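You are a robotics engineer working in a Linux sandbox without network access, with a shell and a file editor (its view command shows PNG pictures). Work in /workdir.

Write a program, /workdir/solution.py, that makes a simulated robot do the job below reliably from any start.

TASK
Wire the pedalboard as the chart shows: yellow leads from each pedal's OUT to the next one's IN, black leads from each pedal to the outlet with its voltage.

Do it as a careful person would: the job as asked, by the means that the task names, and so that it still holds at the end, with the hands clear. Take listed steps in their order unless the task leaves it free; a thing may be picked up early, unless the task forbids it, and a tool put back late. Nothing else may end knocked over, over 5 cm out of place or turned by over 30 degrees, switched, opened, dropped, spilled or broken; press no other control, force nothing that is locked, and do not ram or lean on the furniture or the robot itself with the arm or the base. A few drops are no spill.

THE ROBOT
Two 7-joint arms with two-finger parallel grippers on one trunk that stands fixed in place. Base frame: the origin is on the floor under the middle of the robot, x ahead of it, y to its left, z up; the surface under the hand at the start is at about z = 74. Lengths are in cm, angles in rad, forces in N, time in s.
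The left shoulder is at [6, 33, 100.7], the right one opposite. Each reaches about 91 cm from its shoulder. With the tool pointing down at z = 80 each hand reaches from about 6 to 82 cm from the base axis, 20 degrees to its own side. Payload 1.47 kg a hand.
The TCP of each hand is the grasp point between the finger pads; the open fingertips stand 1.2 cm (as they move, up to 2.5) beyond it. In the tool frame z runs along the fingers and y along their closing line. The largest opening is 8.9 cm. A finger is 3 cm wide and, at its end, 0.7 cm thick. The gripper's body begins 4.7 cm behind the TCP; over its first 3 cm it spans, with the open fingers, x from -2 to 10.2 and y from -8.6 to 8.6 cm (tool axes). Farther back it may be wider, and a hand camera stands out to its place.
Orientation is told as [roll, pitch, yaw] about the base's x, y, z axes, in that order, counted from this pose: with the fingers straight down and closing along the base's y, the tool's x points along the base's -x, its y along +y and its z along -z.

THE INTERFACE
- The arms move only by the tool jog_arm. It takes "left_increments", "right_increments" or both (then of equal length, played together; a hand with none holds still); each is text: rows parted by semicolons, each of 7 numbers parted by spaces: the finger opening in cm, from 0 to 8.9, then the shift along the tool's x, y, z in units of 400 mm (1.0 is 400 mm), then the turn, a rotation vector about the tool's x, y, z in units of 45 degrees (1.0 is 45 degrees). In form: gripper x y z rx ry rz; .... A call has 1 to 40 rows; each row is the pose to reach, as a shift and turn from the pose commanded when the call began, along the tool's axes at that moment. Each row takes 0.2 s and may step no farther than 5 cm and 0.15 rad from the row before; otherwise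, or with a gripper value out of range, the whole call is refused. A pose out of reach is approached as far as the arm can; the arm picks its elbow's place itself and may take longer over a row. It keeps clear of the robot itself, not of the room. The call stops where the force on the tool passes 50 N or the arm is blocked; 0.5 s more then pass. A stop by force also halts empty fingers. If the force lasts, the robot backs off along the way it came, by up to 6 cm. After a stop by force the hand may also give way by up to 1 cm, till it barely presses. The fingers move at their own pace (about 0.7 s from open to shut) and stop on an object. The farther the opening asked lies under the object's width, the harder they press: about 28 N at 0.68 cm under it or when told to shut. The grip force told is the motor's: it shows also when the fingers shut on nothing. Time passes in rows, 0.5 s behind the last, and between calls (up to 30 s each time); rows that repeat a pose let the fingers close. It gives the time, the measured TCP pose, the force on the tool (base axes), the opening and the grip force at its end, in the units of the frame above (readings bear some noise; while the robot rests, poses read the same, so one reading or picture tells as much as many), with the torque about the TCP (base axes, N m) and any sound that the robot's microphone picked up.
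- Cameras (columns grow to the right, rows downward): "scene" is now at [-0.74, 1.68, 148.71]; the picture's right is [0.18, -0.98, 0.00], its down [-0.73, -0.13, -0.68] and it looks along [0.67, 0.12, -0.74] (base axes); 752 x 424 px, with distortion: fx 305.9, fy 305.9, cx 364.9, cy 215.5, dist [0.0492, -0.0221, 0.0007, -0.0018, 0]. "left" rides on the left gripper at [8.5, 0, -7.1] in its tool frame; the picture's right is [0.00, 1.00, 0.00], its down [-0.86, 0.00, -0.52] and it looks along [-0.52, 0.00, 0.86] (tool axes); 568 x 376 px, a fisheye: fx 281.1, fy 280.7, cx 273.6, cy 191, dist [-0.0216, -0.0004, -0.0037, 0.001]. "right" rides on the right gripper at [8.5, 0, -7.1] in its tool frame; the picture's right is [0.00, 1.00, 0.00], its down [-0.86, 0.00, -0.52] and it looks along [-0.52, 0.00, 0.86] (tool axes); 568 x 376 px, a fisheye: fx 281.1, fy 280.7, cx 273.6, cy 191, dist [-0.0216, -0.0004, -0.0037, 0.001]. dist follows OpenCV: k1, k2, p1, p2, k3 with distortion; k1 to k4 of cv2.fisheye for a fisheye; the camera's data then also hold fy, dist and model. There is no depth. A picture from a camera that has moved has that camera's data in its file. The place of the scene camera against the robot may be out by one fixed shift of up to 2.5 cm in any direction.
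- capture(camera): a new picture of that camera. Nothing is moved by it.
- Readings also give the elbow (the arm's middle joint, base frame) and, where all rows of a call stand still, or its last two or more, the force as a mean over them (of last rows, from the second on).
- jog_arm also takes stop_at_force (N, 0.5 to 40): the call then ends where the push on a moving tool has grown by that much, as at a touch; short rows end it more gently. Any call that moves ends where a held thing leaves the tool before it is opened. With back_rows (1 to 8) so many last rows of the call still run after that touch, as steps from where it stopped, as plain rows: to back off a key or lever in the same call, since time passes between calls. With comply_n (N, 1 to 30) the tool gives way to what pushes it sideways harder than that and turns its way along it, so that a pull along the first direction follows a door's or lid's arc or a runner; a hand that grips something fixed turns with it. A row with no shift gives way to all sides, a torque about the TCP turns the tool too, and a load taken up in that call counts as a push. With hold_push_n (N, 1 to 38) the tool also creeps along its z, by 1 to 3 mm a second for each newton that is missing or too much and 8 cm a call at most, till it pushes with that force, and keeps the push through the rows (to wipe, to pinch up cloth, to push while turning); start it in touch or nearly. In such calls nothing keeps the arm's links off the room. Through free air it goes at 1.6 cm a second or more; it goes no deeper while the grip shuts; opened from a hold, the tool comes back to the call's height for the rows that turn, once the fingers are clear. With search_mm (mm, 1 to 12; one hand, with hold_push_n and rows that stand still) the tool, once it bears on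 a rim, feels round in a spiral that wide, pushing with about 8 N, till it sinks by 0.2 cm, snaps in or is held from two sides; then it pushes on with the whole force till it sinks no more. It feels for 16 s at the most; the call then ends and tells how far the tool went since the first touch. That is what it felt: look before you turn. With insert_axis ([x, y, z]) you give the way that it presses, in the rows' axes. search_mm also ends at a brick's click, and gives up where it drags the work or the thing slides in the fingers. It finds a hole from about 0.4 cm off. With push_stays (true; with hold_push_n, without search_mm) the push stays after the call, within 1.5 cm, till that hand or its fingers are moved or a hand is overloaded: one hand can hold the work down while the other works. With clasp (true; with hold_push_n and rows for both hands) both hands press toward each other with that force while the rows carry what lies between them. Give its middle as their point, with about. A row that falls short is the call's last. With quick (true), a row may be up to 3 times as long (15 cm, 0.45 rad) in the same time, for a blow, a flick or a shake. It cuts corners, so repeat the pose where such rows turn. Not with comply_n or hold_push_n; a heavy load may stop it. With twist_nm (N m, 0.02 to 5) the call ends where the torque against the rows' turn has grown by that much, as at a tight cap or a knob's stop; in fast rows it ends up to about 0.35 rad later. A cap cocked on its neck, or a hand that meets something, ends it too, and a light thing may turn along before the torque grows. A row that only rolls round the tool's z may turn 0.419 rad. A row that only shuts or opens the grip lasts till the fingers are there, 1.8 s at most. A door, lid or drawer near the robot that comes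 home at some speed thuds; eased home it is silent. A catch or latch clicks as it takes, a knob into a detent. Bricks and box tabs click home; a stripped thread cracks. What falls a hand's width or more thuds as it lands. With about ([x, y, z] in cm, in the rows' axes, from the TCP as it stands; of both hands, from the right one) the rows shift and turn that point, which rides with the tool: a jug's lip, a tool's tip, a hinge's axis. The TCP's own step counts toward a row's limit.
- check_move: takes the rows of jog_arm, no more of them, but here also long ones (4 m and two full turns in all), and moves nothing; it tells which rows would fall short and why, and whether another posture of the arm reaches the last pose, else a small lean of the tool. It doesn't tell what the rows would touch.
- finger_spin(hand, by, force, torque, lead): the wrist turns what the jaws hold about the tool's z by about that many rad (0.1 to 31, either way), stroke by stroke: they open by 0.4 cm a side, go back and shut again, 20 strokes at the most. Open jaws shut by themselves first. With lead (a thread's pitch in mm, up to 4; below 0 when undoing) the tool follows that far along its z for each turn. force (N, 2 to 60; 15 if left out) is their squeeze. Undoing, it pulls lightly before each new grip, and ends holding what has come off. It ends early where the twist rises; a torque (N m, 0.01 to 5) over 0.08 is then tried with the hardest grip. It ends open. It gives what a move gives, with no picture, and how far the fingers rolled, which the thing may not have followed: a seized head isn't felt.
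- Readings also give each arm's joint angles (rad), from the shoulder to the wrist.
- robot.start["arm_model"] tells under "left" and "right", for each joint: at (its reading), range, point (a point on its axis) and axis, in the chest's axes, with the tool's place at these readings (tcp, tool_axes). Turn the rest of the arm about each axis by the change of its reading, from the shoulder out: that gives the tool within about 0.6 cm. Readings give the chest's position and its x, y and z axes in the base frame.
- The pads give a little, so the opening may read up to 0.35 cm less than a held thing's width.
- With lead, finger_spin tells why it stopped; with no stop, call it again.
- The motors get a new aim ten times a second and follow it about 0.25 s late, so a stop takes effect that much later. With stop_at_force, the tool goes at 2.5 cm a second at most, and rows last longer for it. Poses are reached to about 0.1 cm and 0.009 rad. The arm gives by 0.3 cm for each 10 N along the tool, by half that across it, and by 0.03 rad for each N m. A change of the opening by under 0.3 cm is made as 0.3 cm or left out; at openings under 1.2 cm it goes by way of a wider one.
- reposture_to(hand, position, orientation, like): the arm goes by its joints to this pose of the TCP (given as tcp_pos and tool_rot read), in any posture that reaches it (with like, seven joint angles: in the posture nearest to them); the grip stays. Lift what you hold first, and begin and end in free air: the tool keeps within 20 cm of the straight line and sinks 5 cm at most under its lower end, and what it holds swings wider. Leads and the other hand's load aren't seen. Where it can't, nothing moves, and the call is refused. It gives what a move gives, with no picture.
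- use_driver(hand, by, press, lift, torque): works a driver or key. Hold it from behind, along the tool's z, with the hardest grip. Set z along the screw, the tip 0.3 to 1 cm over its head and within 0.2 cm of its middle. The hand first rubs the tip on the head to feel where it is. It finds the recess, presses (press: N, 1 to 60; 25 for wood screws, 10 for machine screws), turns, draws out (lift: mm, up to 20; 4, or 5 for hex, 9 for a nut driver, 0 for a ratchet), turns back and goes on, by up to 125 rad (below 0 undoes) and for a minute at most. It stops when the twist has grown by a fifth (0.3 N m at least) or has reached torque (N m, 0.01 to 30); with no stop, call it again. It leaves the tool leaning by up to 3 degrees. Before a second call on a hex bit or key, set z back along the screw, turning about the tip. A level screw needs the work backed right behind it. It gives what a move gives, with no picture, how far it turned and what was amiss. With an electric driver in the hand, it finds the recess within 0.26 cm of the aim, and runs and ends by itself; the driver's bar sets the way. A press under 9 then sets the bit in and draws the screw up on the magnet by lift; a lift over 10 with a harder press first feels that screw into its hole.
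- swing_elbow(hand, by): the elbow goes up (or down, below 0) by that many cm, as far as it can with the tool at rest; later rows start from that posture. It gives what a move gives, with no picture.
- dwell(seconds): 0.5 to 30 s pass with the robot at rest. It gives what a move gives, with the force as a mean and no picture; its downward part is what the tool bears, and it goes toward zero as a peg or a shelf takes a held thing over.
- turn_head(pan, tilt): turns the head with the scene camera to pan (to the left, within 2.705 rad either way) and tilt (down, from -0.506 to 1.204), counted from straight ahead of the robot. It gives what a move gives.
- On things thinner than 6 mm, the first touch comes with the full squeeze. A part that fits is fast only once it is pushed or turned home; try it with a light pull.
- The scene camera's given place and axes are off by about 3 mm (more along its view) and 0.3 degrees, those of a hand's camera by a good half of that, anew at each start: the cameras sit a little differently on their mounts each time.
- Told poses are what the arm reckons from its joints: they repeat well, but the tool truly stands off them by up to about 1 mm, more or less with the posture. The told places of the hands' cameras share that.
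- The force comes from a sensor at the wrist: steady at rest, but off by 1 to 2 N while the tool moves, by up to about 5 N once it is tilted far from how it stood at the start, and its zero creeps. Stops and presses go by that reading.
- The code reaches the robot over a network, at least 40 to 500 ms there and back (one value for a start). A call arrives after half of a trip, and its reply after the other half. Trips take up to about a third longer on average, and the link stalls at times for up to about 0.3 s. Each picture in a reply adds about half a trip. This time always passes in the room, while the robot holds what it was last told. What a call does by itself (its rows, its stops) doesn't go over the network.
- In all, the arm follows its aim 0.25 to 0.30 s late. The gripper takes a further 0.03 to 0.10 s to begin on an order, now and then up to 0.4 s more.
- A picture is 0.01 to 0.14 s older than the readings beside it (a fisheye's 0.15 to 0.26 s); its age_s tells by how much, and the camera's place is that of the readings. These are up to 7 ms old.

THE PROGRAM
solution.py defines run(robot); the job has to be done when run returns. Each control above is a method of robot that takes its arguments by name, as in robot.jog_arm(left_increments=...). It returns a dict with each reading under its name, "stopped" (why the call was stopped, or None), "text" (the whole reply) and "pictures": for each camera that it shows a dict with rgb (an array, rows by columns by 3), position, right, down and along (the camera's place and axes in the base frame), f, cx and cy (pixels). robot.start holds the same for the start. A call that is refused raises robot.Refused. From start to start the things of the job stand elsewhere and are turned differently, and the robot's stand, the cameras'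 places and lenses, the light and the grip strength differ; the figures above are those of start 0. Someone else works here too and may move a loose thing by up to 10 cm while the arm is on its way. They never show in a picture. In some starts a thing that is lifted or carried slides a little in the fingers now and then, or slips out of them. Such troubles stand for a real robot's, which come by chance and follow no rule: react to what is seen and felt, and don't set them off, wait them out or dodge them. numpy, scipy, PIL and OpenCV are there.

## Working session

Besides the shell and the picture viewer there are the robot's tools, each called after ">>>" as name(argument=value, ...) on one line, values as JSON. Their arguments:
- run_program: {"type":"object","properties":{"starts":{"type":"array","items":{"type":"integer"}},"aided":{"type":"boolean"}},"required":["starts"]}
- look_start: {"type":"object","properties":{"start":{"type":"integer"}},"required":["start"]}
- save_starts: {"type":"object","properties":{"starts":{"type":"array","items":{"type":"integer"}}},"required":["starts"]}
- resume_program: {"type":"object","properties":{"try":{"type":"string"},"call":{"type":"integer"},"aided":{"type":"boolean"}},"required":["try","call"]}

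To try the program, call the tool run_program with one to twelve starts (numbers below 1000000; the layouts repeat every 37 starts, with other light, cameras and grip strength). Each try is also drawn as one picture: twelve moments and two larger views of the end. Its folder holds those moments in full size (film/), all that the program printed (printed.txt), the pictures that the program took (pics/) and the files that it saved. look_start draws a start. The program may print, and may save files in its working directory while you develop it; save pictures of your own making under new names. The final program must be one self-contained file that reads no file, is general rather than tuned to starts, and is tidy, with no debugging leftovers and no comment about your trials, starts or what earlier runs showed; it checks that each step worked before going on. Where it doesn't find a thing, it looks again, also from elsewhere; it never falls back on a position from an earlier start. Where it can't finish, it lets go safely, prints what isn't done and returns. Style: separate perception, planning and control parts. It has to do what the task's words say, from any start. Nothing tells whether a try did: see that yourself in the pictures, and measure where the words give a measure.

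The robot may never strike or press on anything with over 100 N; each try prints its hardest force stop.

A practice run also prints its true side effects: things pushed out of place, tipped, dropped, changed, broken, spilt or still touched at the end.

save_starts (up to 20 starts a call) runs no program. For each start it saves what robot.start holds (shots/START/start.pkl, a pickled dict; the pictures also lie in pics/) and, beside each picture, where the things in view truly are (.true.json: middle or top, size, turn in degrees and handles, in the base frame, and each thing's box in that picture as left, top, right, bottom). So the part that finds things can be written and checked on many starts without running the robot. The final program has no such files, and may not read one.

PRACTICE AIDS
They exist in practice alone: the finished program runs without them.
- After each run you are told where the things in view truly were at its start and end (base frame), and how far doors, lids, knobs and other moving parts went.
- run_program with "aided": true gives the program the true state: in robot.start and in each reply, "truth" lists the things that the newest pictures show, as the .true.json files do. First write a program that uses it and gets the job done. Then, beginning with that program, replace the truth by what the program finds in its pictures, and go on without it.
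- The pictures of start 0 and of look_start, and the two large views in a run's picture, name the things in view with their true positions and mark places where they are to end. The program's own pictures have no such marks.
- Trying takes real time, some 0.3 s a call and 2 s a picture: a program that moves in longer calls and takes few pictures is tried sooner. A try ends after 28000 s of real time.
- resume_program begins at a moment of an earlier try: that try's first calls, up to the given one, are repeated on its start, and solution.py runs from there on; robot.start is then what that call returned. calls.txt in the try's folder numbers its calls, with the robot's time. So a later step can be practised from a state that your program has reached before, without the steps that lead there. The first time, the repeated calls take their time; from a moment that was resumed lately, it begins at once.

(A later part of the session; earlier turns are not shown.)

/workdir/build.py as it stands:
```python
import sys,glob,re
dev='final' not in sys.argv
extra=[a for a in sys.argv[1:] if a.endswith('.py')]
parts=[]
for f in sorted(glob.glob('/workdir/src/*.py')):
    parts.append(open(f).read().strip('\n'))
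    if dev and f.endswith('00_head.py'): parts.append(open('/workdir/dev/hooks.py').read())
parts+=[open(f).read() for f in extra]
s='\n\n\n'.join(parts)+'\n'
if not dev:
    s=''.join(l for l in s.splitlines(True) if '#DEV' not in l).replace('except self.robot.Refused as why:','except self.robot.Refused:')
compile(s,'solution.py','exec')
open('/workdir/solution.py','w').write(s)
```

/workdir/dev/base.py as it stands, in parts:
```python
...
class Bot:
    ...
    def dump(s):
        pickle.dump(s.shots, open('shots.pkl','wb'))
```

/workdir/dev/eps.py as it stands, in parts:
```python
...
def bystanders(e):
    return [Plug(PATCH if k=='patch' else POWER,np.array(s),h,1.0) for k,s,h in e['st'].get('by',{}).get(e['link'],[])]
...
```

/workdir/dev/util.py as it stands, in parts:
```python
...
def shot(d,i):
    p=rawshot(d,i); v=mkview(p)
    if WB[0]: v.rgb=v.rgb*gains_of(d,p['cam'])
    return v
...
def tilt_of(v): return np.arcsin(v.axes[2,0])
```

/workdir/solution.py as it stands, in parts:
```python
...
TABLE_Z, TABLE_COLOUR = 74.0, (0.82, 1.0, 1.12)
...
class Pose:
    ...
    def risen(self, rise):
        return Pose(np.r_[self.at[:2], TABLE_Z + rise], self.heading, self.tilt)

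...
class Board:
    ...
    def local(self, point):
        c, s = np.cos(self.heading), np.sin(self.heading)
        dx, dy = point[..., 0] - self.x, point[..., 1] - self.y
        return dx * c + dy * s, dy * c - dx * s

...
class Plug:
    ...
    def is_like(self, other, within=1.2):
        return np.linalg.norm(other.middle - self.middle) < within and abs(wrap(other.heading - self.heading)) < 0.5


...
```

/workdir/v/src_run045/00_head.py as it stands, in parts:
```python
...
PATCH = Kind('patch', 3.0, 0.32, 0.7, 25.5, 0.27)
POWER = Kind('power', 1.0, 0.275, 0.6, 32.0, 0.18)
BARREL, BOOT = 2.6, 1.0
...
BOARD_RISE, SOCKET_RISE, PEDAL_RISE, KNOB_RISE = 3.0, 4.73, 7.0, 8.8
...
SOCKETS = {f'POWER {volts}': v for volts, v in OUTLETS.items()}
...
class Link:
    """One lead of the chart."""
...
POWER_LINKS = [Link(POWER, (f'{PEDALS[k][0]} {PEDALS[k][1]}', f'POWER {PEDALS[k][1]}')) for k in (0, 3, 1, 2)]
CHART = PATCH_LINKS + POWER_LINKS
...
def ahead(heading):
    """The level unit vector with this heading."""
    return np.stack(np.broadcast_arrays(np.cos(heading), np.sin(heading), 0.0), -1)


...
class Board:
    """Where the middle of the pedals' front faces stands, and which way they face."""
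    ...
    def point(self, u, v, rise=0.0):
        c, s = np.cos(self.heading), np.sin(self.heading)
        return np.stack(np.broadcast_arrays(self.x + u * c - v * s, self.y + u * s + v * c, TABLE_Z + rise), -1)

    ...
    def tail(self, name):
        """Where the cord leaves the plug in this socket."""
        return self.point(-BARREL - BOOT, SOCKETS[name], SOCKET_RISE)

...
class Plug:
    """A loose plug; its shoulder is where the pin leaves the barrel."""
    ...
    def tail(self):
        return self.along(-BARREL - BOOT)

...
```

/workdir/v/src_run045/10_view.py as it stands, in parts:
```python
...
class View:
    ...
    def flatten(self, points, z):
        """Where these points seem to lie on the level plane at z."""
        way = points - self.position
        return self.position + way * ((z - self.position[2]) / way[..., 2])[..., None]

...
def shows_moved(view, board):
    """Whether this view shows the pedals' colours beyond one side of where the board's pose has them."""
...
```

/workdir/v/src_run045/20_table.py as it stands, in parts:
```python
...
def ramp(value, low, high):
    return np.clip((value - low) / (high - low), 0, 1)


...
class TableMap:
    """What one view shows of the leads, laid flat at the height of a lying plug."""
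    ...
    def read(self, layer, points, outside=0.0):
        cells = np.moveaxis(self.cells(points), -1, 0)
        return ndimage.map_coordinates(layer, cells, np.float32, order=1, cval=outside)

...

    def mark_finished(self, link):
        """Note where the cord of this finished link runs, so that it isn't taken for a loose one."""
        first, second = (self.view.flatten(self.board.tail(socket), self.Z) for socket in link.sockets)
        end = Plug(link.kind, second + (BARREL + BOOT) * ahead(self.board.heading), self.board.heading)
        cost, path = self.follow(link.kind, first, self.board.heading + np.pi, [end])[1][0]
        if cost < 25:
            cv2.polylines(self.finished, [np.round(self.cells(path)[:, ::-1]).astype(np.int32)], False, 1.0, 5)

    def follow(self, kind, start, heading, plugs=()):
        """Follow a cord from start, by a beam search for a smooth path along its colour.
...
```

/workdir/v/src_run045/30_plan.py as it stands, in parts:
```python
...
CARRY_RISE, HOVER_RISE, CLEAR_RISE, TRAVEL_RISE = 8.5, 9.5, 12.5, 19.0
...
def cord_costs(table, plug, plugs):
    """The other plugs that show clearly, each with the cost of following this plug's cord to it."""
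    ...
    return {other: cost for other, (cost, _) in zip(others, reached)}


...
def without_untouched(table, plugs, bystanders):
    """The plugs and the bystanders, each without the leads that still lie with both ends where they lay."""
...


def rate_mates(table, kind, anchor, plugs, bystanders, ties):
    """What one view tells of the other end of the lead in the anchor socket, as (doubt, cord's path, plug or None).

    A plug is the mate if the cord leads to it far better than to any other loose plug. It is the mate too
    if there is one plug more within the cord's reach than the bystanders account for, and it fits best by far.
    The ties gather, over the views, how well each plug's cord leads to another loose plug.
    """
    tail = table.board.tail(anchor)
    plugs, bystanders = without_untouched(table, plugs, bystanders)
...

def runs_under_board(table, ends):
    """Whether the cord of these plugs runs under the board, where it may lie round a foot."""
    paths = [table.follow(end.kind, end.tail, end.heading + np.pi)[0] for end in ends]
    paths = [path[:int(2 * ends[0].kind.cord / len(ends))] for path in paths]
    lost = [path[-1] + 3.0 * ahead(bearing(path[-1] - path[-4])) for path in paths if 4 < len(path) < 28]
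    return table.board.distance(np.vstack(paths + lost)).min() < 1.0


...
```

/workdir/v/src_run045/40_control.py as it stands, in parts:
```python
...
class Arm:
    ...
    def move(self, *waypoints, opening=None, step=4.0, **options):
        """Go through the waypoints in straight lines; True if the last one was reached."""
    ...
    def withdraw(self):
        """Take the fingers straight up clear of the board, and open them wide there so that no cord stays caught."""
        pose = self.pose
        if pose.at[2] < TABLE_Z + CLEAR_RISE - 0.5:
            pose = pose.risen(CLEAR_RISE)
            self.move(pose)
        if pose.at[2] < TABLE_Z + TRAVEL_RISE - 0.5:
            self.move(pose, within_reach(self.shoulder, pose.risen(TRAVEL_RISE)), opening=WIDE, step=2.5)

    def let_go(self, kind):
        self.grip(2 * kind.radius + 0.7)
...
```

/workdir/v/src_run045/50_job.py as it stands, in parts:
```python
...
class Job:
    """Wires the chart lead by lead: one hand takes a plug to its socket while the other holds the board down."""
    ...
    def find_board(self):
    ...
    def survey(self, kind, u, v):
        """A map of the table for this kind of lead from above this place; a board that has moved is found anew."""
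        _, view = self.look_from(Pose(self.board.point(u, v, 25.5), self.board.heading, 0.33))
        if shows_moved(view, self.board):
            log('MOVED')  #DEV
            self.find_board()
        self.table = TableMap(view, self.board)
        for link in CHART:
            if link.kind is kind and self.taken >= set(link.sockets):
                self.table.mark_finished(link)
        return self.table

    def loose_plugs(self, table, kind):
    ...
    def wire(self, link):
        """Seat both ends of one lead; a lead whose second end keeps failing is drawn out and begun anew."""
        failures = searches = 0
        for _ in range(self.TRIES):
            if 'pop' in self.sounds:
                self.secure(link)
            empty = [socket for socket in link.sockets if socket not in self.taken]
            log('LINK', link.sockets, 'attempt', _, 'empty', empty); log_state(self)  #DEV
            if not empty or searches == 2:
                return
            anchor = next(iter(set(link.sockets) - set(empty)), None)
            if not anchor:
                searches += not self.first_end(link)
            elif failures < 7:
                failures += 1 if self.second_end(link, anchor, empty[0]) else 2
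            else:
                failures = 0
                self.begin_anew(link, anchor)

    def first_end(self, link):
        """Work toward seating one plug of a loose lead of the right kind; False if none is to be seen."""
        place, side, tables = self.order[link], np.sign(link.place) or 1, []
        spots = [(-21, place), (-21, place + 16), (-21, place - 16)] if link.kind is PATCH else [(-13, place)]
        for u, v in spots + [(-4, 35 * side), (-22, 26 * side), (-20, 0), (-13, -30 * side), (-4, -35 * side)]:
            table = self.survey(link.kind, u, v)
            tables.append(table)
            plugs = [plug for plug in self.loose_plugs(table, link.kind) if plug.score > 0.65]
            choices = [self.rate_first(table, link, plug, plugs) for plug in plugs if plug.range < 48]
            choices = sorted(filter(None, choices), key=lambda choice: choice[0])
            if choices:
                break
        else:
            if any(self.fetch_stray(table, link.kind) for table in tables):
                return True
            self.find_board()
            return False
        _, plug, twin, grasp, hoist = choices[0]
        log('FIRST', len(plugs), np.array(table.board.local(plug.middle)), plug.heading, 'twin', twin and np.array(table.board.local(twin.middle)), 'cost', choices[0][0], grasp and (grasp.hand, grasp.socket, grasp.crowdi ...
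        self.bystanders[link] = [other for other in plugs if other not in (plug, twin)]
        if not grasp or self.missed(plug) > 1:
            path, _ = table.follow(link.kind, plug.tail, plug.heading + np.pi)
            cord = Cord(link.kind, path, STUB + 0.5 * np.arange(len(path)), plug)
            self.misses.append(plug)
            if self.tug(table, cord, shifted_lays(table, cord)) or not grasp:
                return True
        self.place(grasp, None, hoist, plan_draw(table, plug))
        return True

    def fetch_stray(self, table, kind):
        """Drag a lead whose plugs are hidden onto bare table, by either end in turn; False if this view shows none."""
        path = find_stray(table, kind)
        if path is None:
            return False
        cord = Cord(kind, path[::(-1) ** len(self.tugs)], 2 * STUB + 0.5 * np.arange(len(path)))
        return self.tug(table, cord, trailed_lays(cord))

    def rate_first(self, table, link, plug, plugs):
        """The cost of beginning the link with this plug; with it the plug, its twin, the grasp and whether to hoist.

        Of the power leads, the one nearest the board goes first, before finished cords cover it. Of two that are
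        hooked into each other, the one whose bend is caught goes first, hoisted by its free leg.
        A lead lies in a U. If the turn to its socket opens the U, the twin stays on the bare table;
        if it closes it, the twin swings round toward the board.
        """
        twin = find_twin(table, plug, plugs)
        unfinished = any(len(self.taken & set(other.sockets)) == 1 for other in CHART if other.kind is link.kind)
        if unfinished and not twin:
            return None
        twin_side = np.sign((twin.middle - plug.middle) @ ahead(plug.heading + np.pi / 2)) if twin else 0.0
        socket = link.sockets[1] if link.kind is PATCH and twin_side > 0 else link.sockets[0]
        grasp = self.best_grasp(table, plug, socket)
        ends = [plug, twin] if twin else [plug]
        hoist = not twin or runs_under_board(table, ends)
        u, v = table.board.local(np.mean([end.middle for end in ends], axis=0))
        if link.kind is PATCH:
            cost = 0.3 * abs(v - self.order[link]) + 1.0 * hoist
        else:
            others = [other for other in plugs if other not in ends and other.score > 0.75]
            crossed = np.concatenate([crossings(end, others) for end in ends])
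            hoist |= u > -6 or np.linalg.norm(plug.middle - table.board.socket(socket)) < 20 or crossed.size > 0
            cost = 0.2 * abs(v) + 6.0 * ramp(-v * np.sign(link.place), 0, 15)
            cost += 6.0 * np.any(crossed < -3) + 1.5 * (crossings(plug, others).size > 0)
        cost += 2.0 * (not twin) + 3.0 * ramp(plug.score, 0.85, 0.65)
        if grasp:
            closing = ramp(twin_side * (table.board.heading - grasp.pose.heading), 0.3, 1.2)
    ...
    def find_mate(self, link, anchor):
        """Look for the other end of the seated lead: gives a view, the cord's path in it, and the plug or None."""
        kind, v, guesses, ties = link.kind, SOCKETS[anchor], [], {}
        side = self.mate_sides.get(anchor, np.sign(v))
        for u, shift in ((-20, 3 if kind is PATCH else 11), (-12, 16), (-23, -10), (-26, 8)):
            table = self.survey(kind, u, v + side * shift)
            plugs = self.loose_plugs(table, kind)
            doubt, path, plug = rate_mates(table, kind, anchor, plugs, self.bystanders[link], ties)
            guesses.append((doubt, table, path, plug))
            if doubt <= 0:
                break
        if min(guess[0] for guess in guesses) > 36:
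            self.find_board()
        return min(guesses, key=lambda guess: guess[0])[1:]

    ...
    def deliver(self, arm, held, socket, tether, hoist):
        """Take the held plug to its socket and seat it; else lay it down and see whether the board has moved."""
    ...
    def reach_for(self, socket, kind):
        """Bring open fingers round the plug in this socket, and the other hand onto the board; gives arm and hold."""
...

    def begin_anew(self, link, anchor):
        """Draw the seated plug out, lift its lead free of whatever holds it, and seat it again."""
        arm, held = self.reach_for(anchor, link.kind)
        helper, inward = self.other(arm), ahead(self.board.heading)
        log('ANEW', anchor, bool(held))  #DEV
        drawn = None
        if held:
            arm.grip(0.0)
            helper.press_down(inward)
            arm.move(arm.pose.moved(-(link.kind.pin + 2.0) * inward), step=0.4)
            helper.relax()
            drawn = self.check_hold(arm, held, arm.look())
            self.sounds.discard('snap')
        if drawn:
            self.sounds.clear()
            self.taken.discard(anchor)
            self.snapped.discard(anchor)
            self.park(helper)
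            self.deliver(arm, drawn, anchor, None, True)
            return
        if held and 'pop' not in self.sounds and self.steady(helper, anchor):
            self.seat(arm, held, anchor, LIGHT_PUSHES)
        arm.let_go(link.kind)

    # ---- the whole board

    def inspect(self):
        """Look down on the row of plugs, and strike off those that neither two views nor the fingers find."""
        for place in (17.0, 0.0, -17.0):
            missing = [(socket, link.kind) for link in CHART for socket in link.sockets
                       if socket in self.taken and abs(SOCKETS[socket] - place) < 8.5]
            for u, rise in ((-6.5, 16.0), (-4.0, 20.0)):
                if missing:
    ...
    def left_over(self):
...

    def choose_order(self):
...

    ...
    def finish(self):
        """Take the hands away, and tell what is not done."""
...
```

```bash
cd /workdir; cat > dev/t_mix.py <<'E'
from dev.util import *
import re,os
from multiprocessing import Pool
def log(*a): pass
def cases(d):
    t=open(f'runs/{d}/log.txt').read(); out=[]; board=None; done=[]; link=None; first=False
    for l in t.splitlines():
        m=re.match(r'BOARD \[\s*(\S+)\s+(\S+)\s+(\S+?)\s*\]',l)
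        if m: board=Board(float(m[1]),float(m[2]),float(m[3])/100)
        m=re.match(r"LINK \('(\w+ \w+)', '(\w+ \w+)'\) attempt (\d+) empty (\[.*\])",l)
        if m:
            link=next(x for x in CHART if x.sockets==(m[1],m[2])); first=m[4].count("'")==4
            if m[4]=='[]' and link not in done: done.append(link)
        if l.startswith(('FIRST','END')): first=False
        m=re.search(r'\[shot (\d+) ',l)
        if m and first: out.append((d,int(m[1]),board,link,[x for x in done if x.kind is link.kind]))
    return [c for c in out if c[4]]
def work(c):
    d,i,board,link,done=c
    kind=PATCH if link.kind.name=='patch' else POWER
    v=shot(d,i)
    if abs(tilt_of(v)-0.33)>0.05: return []
    m=TableMap(v,board); taken=[s for x in done for s in x.sockets]
    seated=v.flatten(np.reshape([board.point(u,SOCKETS[s],SOCKET_RISE) for s in taken for u in (-1.3,-2.6)],(-1,3)),m.Z)
    plugs=[p for p in m.plugs(kind) if p.score>0.65 and np.all(np.linalg.norm(seated-p.middle,axis=1)>(1.2 if p.score>0.85 else 2))]
    res=[]
    if not plugs: return res
    for x in done:
        row=[]
        for a,b in (x.sockets,x.sockets[::-1]):
            end=Plug(kind,v.flatten(board.tail(b),m.Z)+(BARREL+BOOT)*ahead(board.heading),board.heading)
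            r=[c for c,_ in m.follow(kind,board.tail(a),board.heading+np.pi,[end]+plugs)[1]]
            row+=[r[0],min(r[1:])]
        res.append((d,i,link.sockets[0],x.sockets[0],np.round(row,0)))
    return res
if __name__=='__main__':
    ds=[os.path.basename(d) for p in sys.argv[1:] for d in sorted(glob.glob(f'runs/{p}*'))]
    cs=[c for d in ds for c in cases(d)]
    print(len(cs))
    with Pool(2) as P: R=[r for rs in P.map(work,cs,4) for r in rs]
    pickle.dump(R,open('dev/mix.pkl','wb'))
    for r in R:
        if min(r[4][1],r[4][3])<22: print(*r)
    print(len(R))
E
time python -m dev.t_mix 045 041 035_start136 2>&1 | tail -90
```

```text
045_start280 133 DELAY 12V REVERB 24V [ 4. 42.  4. 11.]
045_start280 135 DELAY 12V REVERB 24V [ 4. 44.  4. 11.]
045_start280 137 DELAY 12V REVERB 24V [ 4. 36.  4. 11.]
045_start280 139 DELAY 12V REVERB 24V [ 4. 41.  4. 10.]
045_start281 43 REVERB 24V FUZZ 9V [ 50.  25. 296.  11.]
045_start281 45 REVERB 24V FUZZ 9V [ 47.  25. 352.   9.]
045_start281 53 PHASER 18V FUZZ 9V [107.  10. 105.  10.]
045_start281 58 PHASER 18V FUZZ 9V [103.   9. 100.   3.]
045_start281 63 PHASER 18V FUZZ 9V [666.   4.  92.   3.]
045_start281 68 PHASER 18V FUZZ 9V [657.   3. 206.   3.]
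045_start281 73 PHASER 18V FUZZ 9V [51.  3. 33.  6.]
045_start281 78 PHASER 18V FUZZ 9V [670.   3. 124.   7.]
045_start281 83 PHASER 18V FUZZ 9V [42.  4. 28.  6.]
045_start282 19 DELAY OUT FUZZ OUT [ 3.  9.  3. 14.]
045_start284 21 DELAY OUT FUZZ OUT [ 3. 15.  3. 17.]
045_start286 24 PHASER OUT DELAY OUT [3. 3. 3. 2.]
045_start286 56 DELAY 12V REVERB 24V [  6.   9.   7. 243.]
045_start287 67 DELAY 12V REVERB 24V [ 6. 37.  6. 14.]
045_start287 69 DELAY 12V FUZZ 9V [ 28.  30. 603.  13.]
045_start287 69 DELAY 12V REVERB 24V [ 6. 68.  6. 10.]
045_start287 69 DELAY 12V PHASER 18V [15. 20. 19. 17.]
045_start287 71 DELAY 12V REVERB 24V [ 7. 14.  8. 52.]
045_start295 11 DELAY OUT FUZZ OUT [ 3. 17.  3. 16.]
045_start295 63 DELAY 12V REVERB 24V [ 7. 11.  7. 10.]
041_start234 48 PHASER 18V FUZZ 9V [ 7. 44.  8. 21.]
041_start234 52 PHASER 18V FUZZ 9V [ 7. 46.  8. 21.]
041_start234 54 PHASER 18V FUZZ 9V [ 8. 10.  9. 22.]
041_start234 56 PHASER 18V FUZZ 9V [ 8. 12.  8. 23.]
041_start234 58 PHASER 18V FUZZ 9V [11.  9. 11. 16.]
041_start234 60 PHASER 18V FUZZ 9V [11. 10. 10. 17.]
041_start234 62 PHASER 18V FUZZ 9V [10. 13. 11. 16.]
041_start234 64 PHASER 18V FUZZ 9V [ 9. 12.  9. 15.]
041_start234 100 DELAY 12V FUZZ 9V [237.  52.  49.  13.]
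041_start234 100 DELAY 12V REVERB 24V [ 4. 14.  4. 38.]
041_start236 62 DELAY 12V REVERB 24V [ 6. 10.  5. 25.]
041_start236 64 DELAY 12V REVERB 24V [ 5.  7.  5. 19.]
041_start241 58 DELAY 12V REVERB 24V [10. 49. 10. 21.]
041_start241 64 DELAY 12V REVERB 24V [ 9. 10.  9. 19.]
041_start241 66 DELAY 12V REVERB 24V [12. 16. 11. 17.]
041_start241 68 DELAY 12V REVERB 24V [10. 10. 11.  8.]
041_start241 72 DELAY 12V FUZZ 9V [ 16.  32. 144.  17.]
041_start241 72 DELAY 12V REVERB 24V [12. 56. 11. 20.]
041_start241 72 DELAY 12V PHASER 18V [ 9. 22.  9. 16.]
041_start241 73 DELAY 12V REVERB 24V [11.  9. 11. 16.]
041_start241 75 DELAY 12V REVERB 24V [12. 14. 11. 16.]
041_start241 76 DELAY 12V REVERB 24V [12. 14. 11. 16.]
041_start241 78 DELAY 12V REVERB 24V [11. 14. 11. 16.]
041_start241 80 DELAY 12V REVERB 24V [12. 14. 11. 16.]
041_start241 82 DELAY 12V REVERB 24V [12.  5. 12. 14.]
041_start241 84 DELAY 12V REVERB 24V [11.  7. 11. 14.]
041_start241 86 DELAY 12V REVERB 24V [11.  8. 12. 15.]
041_start241 89 DELAY 12V REVERB 24V [10. 51. 10. 14.]
041_start242 11 DELAY OUT FUZZ OUT [ 3. 20.  3. 17.]
041_start248 53 DELAY 12V FUZZ 9V [ 25.  25. 527.  15.]
041_start248 53 DELAY 12V REVERB 24V [ 5. 28.  5. 15.]
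041_start248 53 DELAY 12V PHASER 18V [19. 21. 67. 19.]
041_start252 47 PHASER 18V FUZZ 9V [331.  13.  13.  14.]
041_start252 49 PHASER 18V FUZZ 9V [331.  15.  12.  14.]
041_start252 51 PHASER 18V FUZZ 9V [333.  12.  12.  15.]
041_start252 53 PHASER 18V FUZZ 9V [335.  13.  13.  15.]
041_start252 55 PHASER 18V FUZZ 9V [13. 10. 13. 12.]
041_start253 24 PHASER OUT DELAY OUT [ 3. 10.  3.  6.]
041_start253 26 PHASER OUT DELAY OUT [ 3. 10.  3.  6.]
041_start255 19 DELAY OUT FUZZ OUT [ 2. 16.  3. 16.]
035_start136 21 DELAY OUT FUZZ OUT [ 3. 14.  3. 17.]
035_start136 58 PHASER 18V REVERB 24V [216. 217. 419.  11.]
035_start136 60 PHASER 18V REVERB 24V [ 21.  20. 312.   9.]
035_start136 119 FUZZ 9V FUZZ 9V [ 22. 182. 111.   6.]
035_start136 119 FUZZ 9V PHASER 18V [20.  8.  9. 11.]
035_start136 122 FUZZ 9V FUZZ 9V [ 23. 227. 110.   6.]
035_start136 122 FUZZ 9V PHASER 18V [20.  8. 21. 11.]
035_start136 147 FUZZ 9V FUZZ 9V [ 24. 241. 116.   8.]
035_start136 147 FUZZ 9V PHASER 18V [22. 10. 14. 14.]
035_start136 153 FUZZ 9V FUZZ 9V [ 23. 205.  79.   8.]
035_start136 153 FUZZ 9V PHASER 18V [23. 10. 22. 13.]
035_start136 155 FUZZ 9V FUZZ 9V [22. 33. 86. 14.]
035_start136 155 FUZZ 9V PHASER 18V [22. 17. 14. 18.]
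035_start136 159 FUZZ 9V FUZZ 9V [12. 48. 13. 16.]
035_start136 159 FUZZ 9V PHASER 18V [21. 21. 22. 20.]
035_start136 164 FUZZ 9V FUZZ 9V [22. 34. 66. 18.]
035_start136 164 FUZZ 9V PHASER 18V [21. 21. 14. 22.]
035_start136 211 FUZZ 9V FUZZ 9V [ 6. 46.  7.  9.]
035_start136 211 FUZZ 9V PHASER 18V [20. 13. 19. 11.]
035_start136 211 FUZZ 9V DELAY 12V [ 17. 662. 127.  13.]
035_start136 213 FUZZ 9V FUZZ 9V [ 6. 50.  7.  9.]
035_start136 213 FUZZ 9V PHASER 18V [19. 13. 20. 12.]
035_start136 213 FUZZ 9V DELAY 12V [ 17. 812. 116.  14.]
035_start136 218 FUZZ 9V FUZZ 9V [ 23.  35. 110.  18.]
035_start136 218 FUZZ 9V PHASER 18V [19. 20. 19. 22.]
435
real	2m37.117s
user	4m43.912s
sys	0m10.303s
```

```bash
cd /workdir; python - <<'E'
import re
def sub(f,a,b):
    t=open(f).read(); assert t.count(a)==1,(f,a,t.count(a)); open(f,'w').write(t.replace(a,b))
# table
sub('src/20_table.py','''    def mark_finished(self, link):
        """Note where the cord of this finished link runs, so that it isn't taken for a loose one."""
        first, second = (self.view.flatten(self.board.tail(socket), self.Z) for socket in link.sockets)
        end = Plug(link.kind, second + (BARREL + BOOT) * ahead(self.board.heading), self.board.heading)
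        cost, path = self.follow(link.kind, first, self.board.heading + np.pi, [end])[1][0]
''','''    def reach_from(self, kind, socket, partner, plugs=()):
        """The cost and the path of following the cord from one socket to the partner socket, and to each plug."""
        board = self.board
        shoulder = self.view.flatten(board.tail(partner), self.Z) + (BARREL + BOOT) * ahead(board.heading)
        ends = [Plug(kind, shoulder, board.heading), *plugs]
        return self.follow(kind, board.tail(socket), board.heading + np.pi, ends)[1]

    def mark_finished(self, link):
        """Note where the cord of this finished link runs, so that it isn't taken for a loose one."""
        cost, path = self.reach_from(link.kind, *link.sockets)[0]
''')
# plan
t=open('src/30_plan.py').read()
a=t.index('def rate_mates'); b=t.index('def runs_under_board')
t=t[:a]+'''def rate_mates(table, kind, anchor, plugs, bystanders, sightings):
    """What one view tells of the other end of the lead in the anchor socket, as (doubt, cord's path, plug or None).

    A plug is the mate if the cord leads to it far better than to any other loose plug. It is the mate too
    if there is one plug more within the cord's reach than the bystanders account for, and it fits best by far.
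    The sightings gather, over the views, each plug's cost of being tied to the anchor and to another loose plug.
    """
    def merit(plug):
        tie = min(tie for other, (_, tie) in sightings.items() if other.is_like(plug))
        return (tie - sightings[plug][0]
                - 10 * any(plug.is_like(other) for other in bystanders) - 10 * ramp(plug.score, 0.75, 0.55))

    tail = table.board.tail(anchor)
    plugs, moved = without_untouched(table, plugs, bystanders)
    near, expected = ([plug for plug in group if np.linalg.norm(plug.tail - tail) < kind.cord + 2]
                      for group in (plugs, moved))
    shown, reached = table.follow(kind, tail, table.board.heading + np.pi, near)
    sightings.update({plug: (min(cost, 25.0), min([25.0, *cord_costs(table, plug, plugs).values()]))
                      for plug, (cost, _) in zip(near, reached)})
    log('  MATES', len(shown) / 2, 'expected', len(expected), [(np.array(table.board.local(p.middle)).round(1).tolist(), round(float(p.heading), 1), round(float(p.score), 2), round(float(c), 1), round(float(merit(p)), 1)) for p, (c, _) in zip(near, reached)])  #DEV
    guesses = [(40 - 0.25 * len(shown), shown, None)]
    if near:
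        best, (cost, path) = max(zip(near, reached), key=lambda pair: merit(pair[0]))
        rivals = [plug for plug in sightings if plug is not best and (plug in near or not plug.is_like(best, 2.5))]
        first, second = merit(best), max(map(merit, rivals), default=-np.inf)
        undercut = any(sightings[plug][0] < cost for plug in rivals)
        surplus = sum(plug.score > 0.72 for plug in near) > len(expected)
        if first > 10 and first > second + (10 if undercut else 4):
            guesses.append((0.0, path, best))
        elif surplus and first > -5 and first > second + 10:
            guesses.append((min(cost, 22) - 14, path if cost < 60 else shown, best))
        elif first > -5 and cost < 22:
            guesses.append((cost + 8, path, None))
    return min(guesses, key=lambda guess: guess[0])


def is_mixed_up(table, link, plugs):
    """Whether the plugs seated for this link are of two leads: no cord joins them, and one runs to a loose plug."""
    costs = np.array([[cost for cost, _ in table.reach_from(link.kind, *sockets, plugs)]
                      for sockets in itertools.permutations(link.sockets)])
    return costs[:, 0].min() > 30 and np.any(costs[:, 1:] < 10)


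'''+t[b:]
open('src/30_plan.py','w').write(t)
# control
sub('src/40_control.py','''        """Take the fingers straight up clear of the board, and open them wide there so that no cord stays caught."""
        pose = self.pose
''','''        """Take the fingers straight up clear of the board, and open them wide there so that no cord stays caught.

        From among the loops on the table they rise gently, and open further if one of those holds them.
        """
        for opening in (self.opening, 3.5, 5.0) if self.pose.at[2] < TABLE_Z + SOCKET_RISE else ():
            if self.move(self.pose.risen(CLEAR_RISE), opening=max(opening, self.opening), step=0.5, stop_at_force=5.0):
                break
        pose = self.pose
''')
# job
J='src/50_job.py'
sub(J,'''        for link in CHART:
            if link.kind is kind and self.taken >= set(link.sockets):
                self.table.mark_finished(link)
        return self.table
''','''        for link in self.finished(kind):
            self.table.mark_finished(link)
        return self.table

    def finished(self, kind):
        return [link for link in CHART if link.kind is kind and self.taken >= set(link.sockets)]
''')
sub(J,"self.begin_anew(link, anchor)","self.begin_anew(link.kind, anchor, anchor)")
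sub(J,'''            choices = [self.rate_first(''','''            if self.part_mixed_leads(table, link, plugs):
                return True
            choices = [self.rate_first(''')
sub(J,'''    def fetch_stray(self''','''    def part_mixed_leads(self, table, link, plugs):
        """If a finished link shows to be made of two leads, move one of them over to this link; else give False."""
        for other in self.finished(link.kind):
            if is_mixed_up(table, other, plugs):
                log('MIXED', other.sockets)  #DEV
                wrong, self.bystanders[link] = other.sockets[1], plugs
                self.begin_anew(link.kind, wrong, min(link.sockets, key=lambda s: abs(SOCKETS[s] - SOCKETS[wrong])))
                return True
        return False

    def fetch_stray(self''')
sub(J,'''        if it closes it, the twin swings round toward the board.
''','''        if it closes it, the twin swings round toward the board. Near the board, it may end under a seated plug.
''')
sub(J,'''            cost = 0.3 * abs(v - self.order[link]) + 1.0 * hoist
''','''            covered = any(abs(SOCKETS[socket] + 11 * twin_side - SOCKETS[other]) < 3 for other in self.taken)
            cost = 0.3 * abs(v - self.order[link]) + 1.0 * hoist + 4.0 * covered * ramp(u, -15, -12.5)
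''')
sub(J,"kind, v, guesses, ties = link.kind","kind, v, guesses, sightings = link.kind")
sub(J,"self.bystanders[link], ties)","self.bystanders[link], sightings)")
t=open(J).read()
a=t.index('    def begin_anew'); b=t.index('    # ---- the whole board')
blk=t[a:b].replace('def begin_anew(self, link, anchor):','def begin_anew(self, kind, anchor, socket):').replace('link.kind','kind').replace('"""Draw the seated plug out, lift its lead free of whatever holds it, and seat it again."""','"""Draw the plug out of the anchor socket, lift its lead free of whatever holds it, and seat it in this one."""').replace('self.deliver(arm, drawn, anchor, None, True)','self.deliver(arm, drawn, socket, None, True)')
open(J,'w').write(t[:a]+blk+t[b:])
E
grep -n "begin_anew\|rate_mates" dev/*.py | head; cat dev/e60.py; cat dev/mk.py; python build.py final && python dev/lint.py; awk 'length>120' solution.py
```

```text
dev/t_mate.py:17:        t=Fake(e,k); d,path,plug=rate_mates(t,CHART[e['link']].kind,e['anchor'],t.pl,by,ties); gs.append((d,k,plug and np.array(t.board.local(plug.middle)).round(1).tolist()))
def run(robot):
    job = Job(robot)
    job.find_board()
    job.order.update({link: 30 * np.sign(link.place) for link in POWER_LINKS})
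    job.TRIES = 3
    for link in (CHART[3], CHART[4]):
        job.wire(link)
        log('AFTER'); job.survey(POWER, -13, 30 * np.sign(link.place))
    job.finish()
import sys
# python dev/mk.py RUN CALL 'code' [RUN CALL 'code' ...] -> dev/e99.py ; dispatches on the start's t
a=sys.argv[1:]; out="def run(robot):\n    t=robot.start['t']\n    cases=[\n"; codes=[]
for run,call,code in zip(a[::3],map(int,a[1::3]),a[2::3]):
    st=[eval(l) for l in open(f'/workdir/runs/{run}/states.txt')]
    s=[x for x in st if x['call']==call]
    if not s: print('calls',[x['call'] for x in st]); sys.exit(1)
    t=[float(l.split()[1]) for l in open(f'/workdir/runs/{run}/calls.txt') if l.split()[0]==str(call)][0]
    out+=f"        ({t},{s[0]!r},{code!r}),\n"
out+="    ]\n    _,s,code=min(cases,key=lambda c:abs(c[0]-t))\n    J=restore(robot,s)\n    exec(code)\n    log('END'); [J.survey(None,-17, v) for v in (12, -12)]\n"
open('/workdir/dev/e99.py','w').write(out)
start  1579 start = arm.pose.moved(0.3 * UP)
start  1590 board, start = self.board, arm.pose
```

```bash
cd /workdir; cat > dev/t_mv.py <<'E'
from dev.util import *
import re,os
from multiprocessing import Pool
def cases(d):
    out=[]; i=None
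    for l in open(f'runs/{d}/log.txt'):
        m=re.search(r'\[shot (\d+) ',l)
        if m: i=int(m[1])
        m=re.match(r'BOARD \[\s*(\S+)\s+(\S+)\s+(\S+?)\s*\]',l)
        if m and i>2: out.append((d,i,(float(m[1]),float(m[2]),float(m[3])/100)))
    return out
def work(c):
    return shows_moved(shot(c[0],c[1]),Board(*c[2]))
if __name__=='__main__':
    cs=[c for p in sys.argv[1:] for d in sorted(glob.glob(f'runs/{p}*')) for c in cases(os.path.basename(d))]
    with Pool(2) as P: R=P.map(work,cs,8)
    print(len(cs)); [print(c) for c,r in zip(cs,R) if r]
E
time python -m dev.t_mv 045 041 040
```

```text
596
('045_start259', 34, (70.54, 13.22, -0.0008))
('045_start259', 38, (70.52, 13.15, -0.0044))
('045_start259', 50, (70.46, 13.16, -0.0034999999999999996))
('045_start259', 54, (70.53, 13.25, -0.0049))
('045_start259', 58, (70.53, 13.42, -0.0026))
('045_start271', 34, (57.6, 12.57, 0.02))
('045_start271', 63, (57.63, 12.65, 0.0231))
('045_start271', 67, (57.63, 12.76, 0.0219))
('045_start280', 41, (55.3, 13.21, -0.037599999999999995))
('045_start280', 77, (50.35, 13.51, -0.0352))
('045_start280', 104, (50.34, 13.42, -0.0339))
('045_start280', 108, (50.38, 13.55, -0.0346))
('045_start281', 32, (60.53, 7.95, 0.0005))
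('045_start281', 42, (60.6, 7.95, 0.0003))
('045_start281', 86, (60.56, 7.95, 0.0005))
('045_start281', 90, (60.65, 8.01, 0.0001))
('045_start282', 44, (62.79, 8.57, 0.0181))
('045_start282', 61, (62.8, 8.51, 0.0204))
('045_start282', 65, (62.85, 8.52, 0.0182))
('045_start282', 69, (62.85, 8.27, 0.021400000000000002))
('045_start283', 43, (50.9, 13.24, 0.0101))
('045_start283', 55, (50.92, 13.25, 0.0097))
('045_start283', 59, (50.89, 13.33, 0.0075))
('045_start284', 48, (67.56, 3.06, 0.0037))
('045_start284', 52, (67.49, 3.09, 0.0024))
('045_start286', 39, (68.06, 13.28, 0.0024))
('045_start286', 51, (68.09, 13.29, 0.0029))
('045_start286', 55, (68.1, 13.34, 0.003))
('045_start286', 59, (68.16, 13.36, 0.0058))
('045_start287', 22, (60.81, 7.91, 0.0282))
('045_start287', 50, (60.88, 7.91, 0.0302))
('045_start287', 62, (61.03, 7.82, 0.029900000000000003))
('045_start287', 66, (61.0, 7.94, 0.0297))
('045_start287', 80, (61.12, 8.07, 0.0179))
('045_start288', 34, (62.66, 3.26, 0.005))
('045_start288', 46, (62.2, 3.3, -0.0001))
('045_start288', 50, (62.22, 3.35, -0.005600000000000001))
('045_start291', 36, (62.97, 13.24, -0.0103))
('045_start291', 48, (62.96, 13.21, -0.0095))
('045_start291', 52, (63.0, 13.36, -0.0105))
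('045_start295', 38, (67.37, 8.56, -0.038))
('045_start295', 58, (67.39, 8.58, -0.039))
('045_start295', 62, (67.42, 8.65, -0.0388))
('041_start226', 40, (59.36, 12.71, 0.0012))
('041_start226', 52, (59.34, 12.8, -0.0007000000000000001))
('041_start226', 56, (59.37, 12.86, -0.0004))
('041_start232', 40, (69.39, 8.09, 0.0052))
('041_start232', 52, (69.39, 8.11, 0.0042))
('041_start232', 56, (69.37, 8.13, 0.0040999999999999995))
('041_start233', 18, (72.27, 13.39, -0.0481))
('041_start233', 34, (72.08, 13.44, -0.0335))
('041_start233', 46, (72.07, 13.45, -0.0344))
('041_start233', 50, (72.13, 13.53, -0.0337))
('041_start233', 58, (72.09, 13.53, -0.0338))
('041_start234', 30, (57.66, 12.6, 0.0258))
('041_start234', 37, (57.67, 12.53, 0.0204))
('041_start234', 67, (57.79, 12.59, 0.025099999999999997))
('041_start234', 97, (57.46, 12.53, 0.0326))
('041_start234', 99, (57.47, 12.52, 0.0331))
('041_start234', 103, (57.38, 12.68, 0.0329))
('041_start234', 114, (57.52, 12.61, 0.0316))
('041_start234', 139, (57.56, 12.59, 0.0359))
('041_start234', 147, (57.8, 12.7, 0.02))
('041_start234', 149, (57.83, 12.62, 0.0202))
('041_start236', 36, (61.42, 7.62, -0.015))
('041_start236', 53, (61.42, 7.65, -0.013999999999999999))
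('041_start236', 59, (61.45, 7.68, -0.0146))
('041_start241', 36, (59.29, 2.92, -0.0015))
('041_start241', 51, (59.31, 3.08, 0.0036))
('041_start241', 55, (59.3, 3.18, 0.0033))
('041_start242', 38, (71.69, 12.71, 0.0365))
('041_start242', 50, (71.67, 12.72, 0.0358))
('041_start242', 54, (71.73, 12.83, 0.0368))
('041_start248', 34, (54.25, 12.65, -0.0003))
('041_start248', 46, (54.28, 12.72, 0.0009))
('041_start248', 50, (54.28, 12.72, -0.0008))
('041_start248', 62, (54.35, 12.89, 0.0013))
('041_start252', 38, (66.85, 18.47, -0.0473))
('041_start252', 58, (66.98, 18.46, -0.0434))
('041_start252', 78, (66.93, 18.5, -0.044199999999999996))
('041_start253', 41, (56.69, 3.28, 0.0088))
('041_start253', 53, (56.66, 3.35, 0.0087))
('041_start253', 57, (56.72, 3.39, 0.0097))
('041_start255', 36, (55.63, 2.27, 0.08539999999999999))
('041_start255', 48, (55.55, 2.29, 0.0832))
('041_start255', 52, (55.69, 2.41, 0.0859))
('041_start255', 56, (55.61, 2.53, 0.0834))
('041_start256', 42, (70.31, -2.45, -0.0232))
('041_start256', 54, (70.27, -2.44, -0.0227))
('041_start256', 58, (70.38, -2.42, -0.0217))
('041_start256', 62, (70.38, -2.18, -0.018799999999999997))
('040_start186', 36, (61.97, 3.3, -0.0175))
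('040_start186', 50, (62.01, 3.14, -0.025099999999999997))
('040_start186', 54, (62.08, 3.2, -0.025099999999999997))
('040_start190', 38, (64.6, 2.39, 0.0018))
('040_start190', 52, (64.64, 2.53, 0.005699999999999999))
('040_start190', 56, (64.62, 2.64, 0.0051))
('040_start197', 36, (57.62, 12.42, 0.0252))
('040_start197', 52, (57.63, 12.51, 0.0253))
('040_start197', 56, (57.64, 12.51, 0.0246))
('040_start198', 34, (69.15, 2.87, -0.021400000000000002))
('040_start198', 46, (69.13, 2.88, -0.0212))
('040_start198', 50, (69.14, 2.97, -0.022799999999999997))
('040_start200', 37, (61.77, 3.45, 0.0021))
('040_start200', 49, (61.77, 3.42, 0.0026))
('040_start200', 53, (61.74, 3.49, 0.0016))
('040_start200', 57, (61.81, 3.48, -0.0002))
('040_start201', 36, (54.17, 7.32, 0.013999999999999999))
('040_start201', 51, (54.08, 7.37, 0.0108))
('040_start201', 55, (54.17, 7.43, 0.011200000000000002))
('040_start202', 34, (58.62, -1.69, -0.0378))
('040_start202', 50, (58.7, -1.54, -0.037000000000000005))
('040_start203', 36, (63.91, 8.38, -0.032400000000000005))
('040_start203', 51, (63.93, 8.24, -0.0321))
('040_start203', 55, (63.92, 8.33, -0.0329))
real	0m9.195s
user	0m8.503s
sys	0m3.030s
```

```bash
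cd /workdir; python - <<'E'
f='src/50_job.py'; t=open(f).read()
a='''and seat it in this one."""
        arm, held = self.reach_for(anchor, kind)'''
assert t.count(a)==1
t=t.replace(a,'''and seat it in this one."""
        self.find_board()
        arm, held = self.reach_for(anchor, kind)''')
open(f,'w').write(t)
E
python dev/st_patch.py FUZZ | awk '$NF>1 || /UNDONE/ || $(NF-2)>2' | cut -c1-170; echo; python dev/st_patch.py PHASER | awk '$NF>1 || /UNDONE/ || $(NF-2)>2' | cut -c1-170
```

```text
L21 45 280 after 0 (-14.4, 26.0) h 1.14 PHASER IN        [1.5, 2.4, 8.9, 10.7] mate (-15.8, 27.1, 1.7) n 3 second 1 
L28 29  28 after 0 (-10.3, 27.2) h 2.05 FUZZ OUT   hoist [2.4, 6.3, 6.7, 8.7] mate (-1.1, 13.7, 2.0) n 6 second 2 
L28 45 287 after 0 (-11.5, 19.1) h 2.20 FUZZ OUT   hoist [2.2, 6.8, 8.2, 13.0] mate (-1.8, 15.1, -0.1) n 4 second 2 
L32 29  32 after 0 ( -9.9, 22.0) h 2.13 FUZZ OUT   hoist [1.5, 5.6, 7.6, 9.1] mate (-1.4, 14.7, 2.9) n 3 second 2 
L32 45 291 after 0 ( -9.7, 22.0) h 2.13 FUZZ OUT   hoist [1.6, 5.7, 7.2, 9.3] mate (-1.7, 14.9, -0.1) n 3 second 2 
L34 28  34 after 0 (-12.0, 16.0) h 2.18 PHASER IN        [0.6, 2.6, 10.1, 10.1] mate (-14.6, 26.4, 1.5) n 6 second 5 
L34 41 256 after 0 (-12.7, 16.2) h 2.16 PHASER IN        [0.6, 2.6, 9.7, 9.8] mate (-14.6, 26.2, 1.5) n 5 second 4 
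L35 31  35 after 0 ( -9.5, 36.9) h 0.57 FUZZ OUT         [9.6] mate None n 22 second 0 UNDONE

L 4 31  41 after 0 (-10.1, 14.2) h 1.67 PHASER OUT       [2.2, 4.8, 6.9, 11.0] mate (-1.6, 7.2, 0.2) n 3 second 2 
L 4 41 226 after 0 ( -9.9, 14.1) h 1.66 PHASER OUT       [2.2, 4.9, 6.8, 11.0] mate (-5.1, 6.6, 0.4) n 4 second 3 
L 5 27  79 after 0 ( -8.7, 14.1) h 1.29 PHASER OUT       [2.3, 5.3, 7.3, 11.0, 11.3, 12.7] mate (-1.4, 6.1, 3.1) n 3 second 2 
L 5 40 190 after 0 ( -8.8, 14.2) h 1.29 PHASER OUT       [2.3, 5.3, 7.3, 9.9, 10.8, 11.0] mate (-1.2, 6.0, 0.1) n 4 second 3 
L 8 31  45 after 0 ( -8.1, 17.1) h 1.49 PHASER OUT       [2.3, 2.3, 4.3, 10.5, 11.1, 12.3] mate (-1.4, 6.0, 0.1) n 4 second 3 
L14 27  88 after 1 ( -9.4, -1.4) h 1.61 PHASER OUT       [4.7, 14.0] mate (-4.3, 0.5, -0.6) n 3 second 2 
L14 41 236 after 1 ( -9.5, -1.3) h 1.63 PHASER OUT       [2.4, 4.4, 6.4, 11.2] mate (-3.2, 0.9, -0.5) n 3 second 2 
L25 29  25 after 1 ( -9.6, -0.8) h 1.59 PHASER OUT       [2.4, 4.6, 6.7, 11.1] mate (-3.7, 1.3, -0.5) n 3 second 2 
L25 35 136 after 1 ( -9.5, -0.7) h 1.57 PHASER OUT       [2.3, 4.7, 9.5, 11.1] mate (-3.9, 1.1, -0.5) n 3 second 2 
L25 45 284 after 1 ( -9.6, -0.7) h 1.58 PHASER OUT       [2.4, 4.7, 6.7, 11.1] mate (-3.5, 0.9, -0.5) n 3 second 2 
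L27 29  27 after 2 (-19.4,-14.0) h-0.68 PHASER OUT       [16.6] mate None n 25 second 0 UNDONE
L29 29  29 after 1 ( -9.8,  3.6) h 2.08 DELAY IN         [0.4, 2.4, 6.9, 9.0] mate (-12.7, 2.6, 1.4) n 5 second 4 
L30 29  30 after 1 (-16.6,  7.1) h 1.81 DELAY IN         [1.0, 2.9, 5.0, 7.0] mate (-14.1, 2.8, 1.5) n 5 second 1 
L30 41 252 after 1 (-21.7,  3.2) h 1.93 DELAY IN         [4.8, 5.1, 6.3, 7.0] mate (-19.0, 1.9, 1.9) n 3 second 1 
L31 41 253 after 2 (-15.1,-11.9) h 2.61 PHASER OUT hoist [6.7, 16.2] mate (-17.2, -2.1, -1.8) n 3 second 1 
L34 28  34 after 1 ( -9.3, -6.6) h 1.75 DELAY IN         [0.4, 2.5, 7.4, 14.5, 22.0] mate (-4.5, 1.5, 0.9) n 3 second 2 
L34 41 256 after 1 ( -9.0, -6.5) h 1.75 DELAY IN         [0.4, 2.6, 7.4, 14.4] mate (-3.3, 1.3, 0.8) n 3 second 2 
L35 31  35 after 1 (-10.3, 21.5) h-0.05 PHASER OUT       [15.3] mate (-12.0, -0.7, -1.2) n 34 second 8 UNDONE
L36 35 147 after 2 (-13.7, -2.4) h-0.00 PHASER OUT       [6.0, 6.5] mate (-10.7, -2.1, -1.3) n 7 second 1 
L36 45 295 after 2 (-12.8,  3.3) h 1.84 PHASER OUT       [3.1, 11.8] mate (-2.6, 2.4, -0.4) n 4 second 2 
```

```bash
cd /workdir; cat > dev/e61.py <<'E'
def run(robot):
    job = Job(robot)
    job.find_board()
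    near = lambda x, y: np.hypot(job.board.x - x, job.board.y - y) < 1.0
    job.TRIES = 6
    if near(60.6, 7.95) or near(67.5, 3.1):
        job.order.update({link: 30 * np.sign(link.place) for link in POWER_LINKS})
        fake = Link(POWER, ('POWER 9V', 'PHASER 18V'))
        job.order[fake], job.bystanders[fake] = 30, []
        for link in (CHART[3], fake):
            for _ in range(4):
                if link.sockets[0] not in job.taken:
                    log('SETUP', link.sockets)
                    job.first_end(link)
        del job.order[fake], job.bystanders[fake]
        job.wire(CHART[5])
        job.wire(CHART[3])
    else:
        job.choose_order()
        for link in job.left_over():
            if link in CHART[1:3]:
                job.wire(link)
    log('END'); [job.survey(None, -17, v) for v in (12, -12)]
    job.finish()
E
python build.py dev/e61.py; python -c "import solution"
```

```text
(no output)
```

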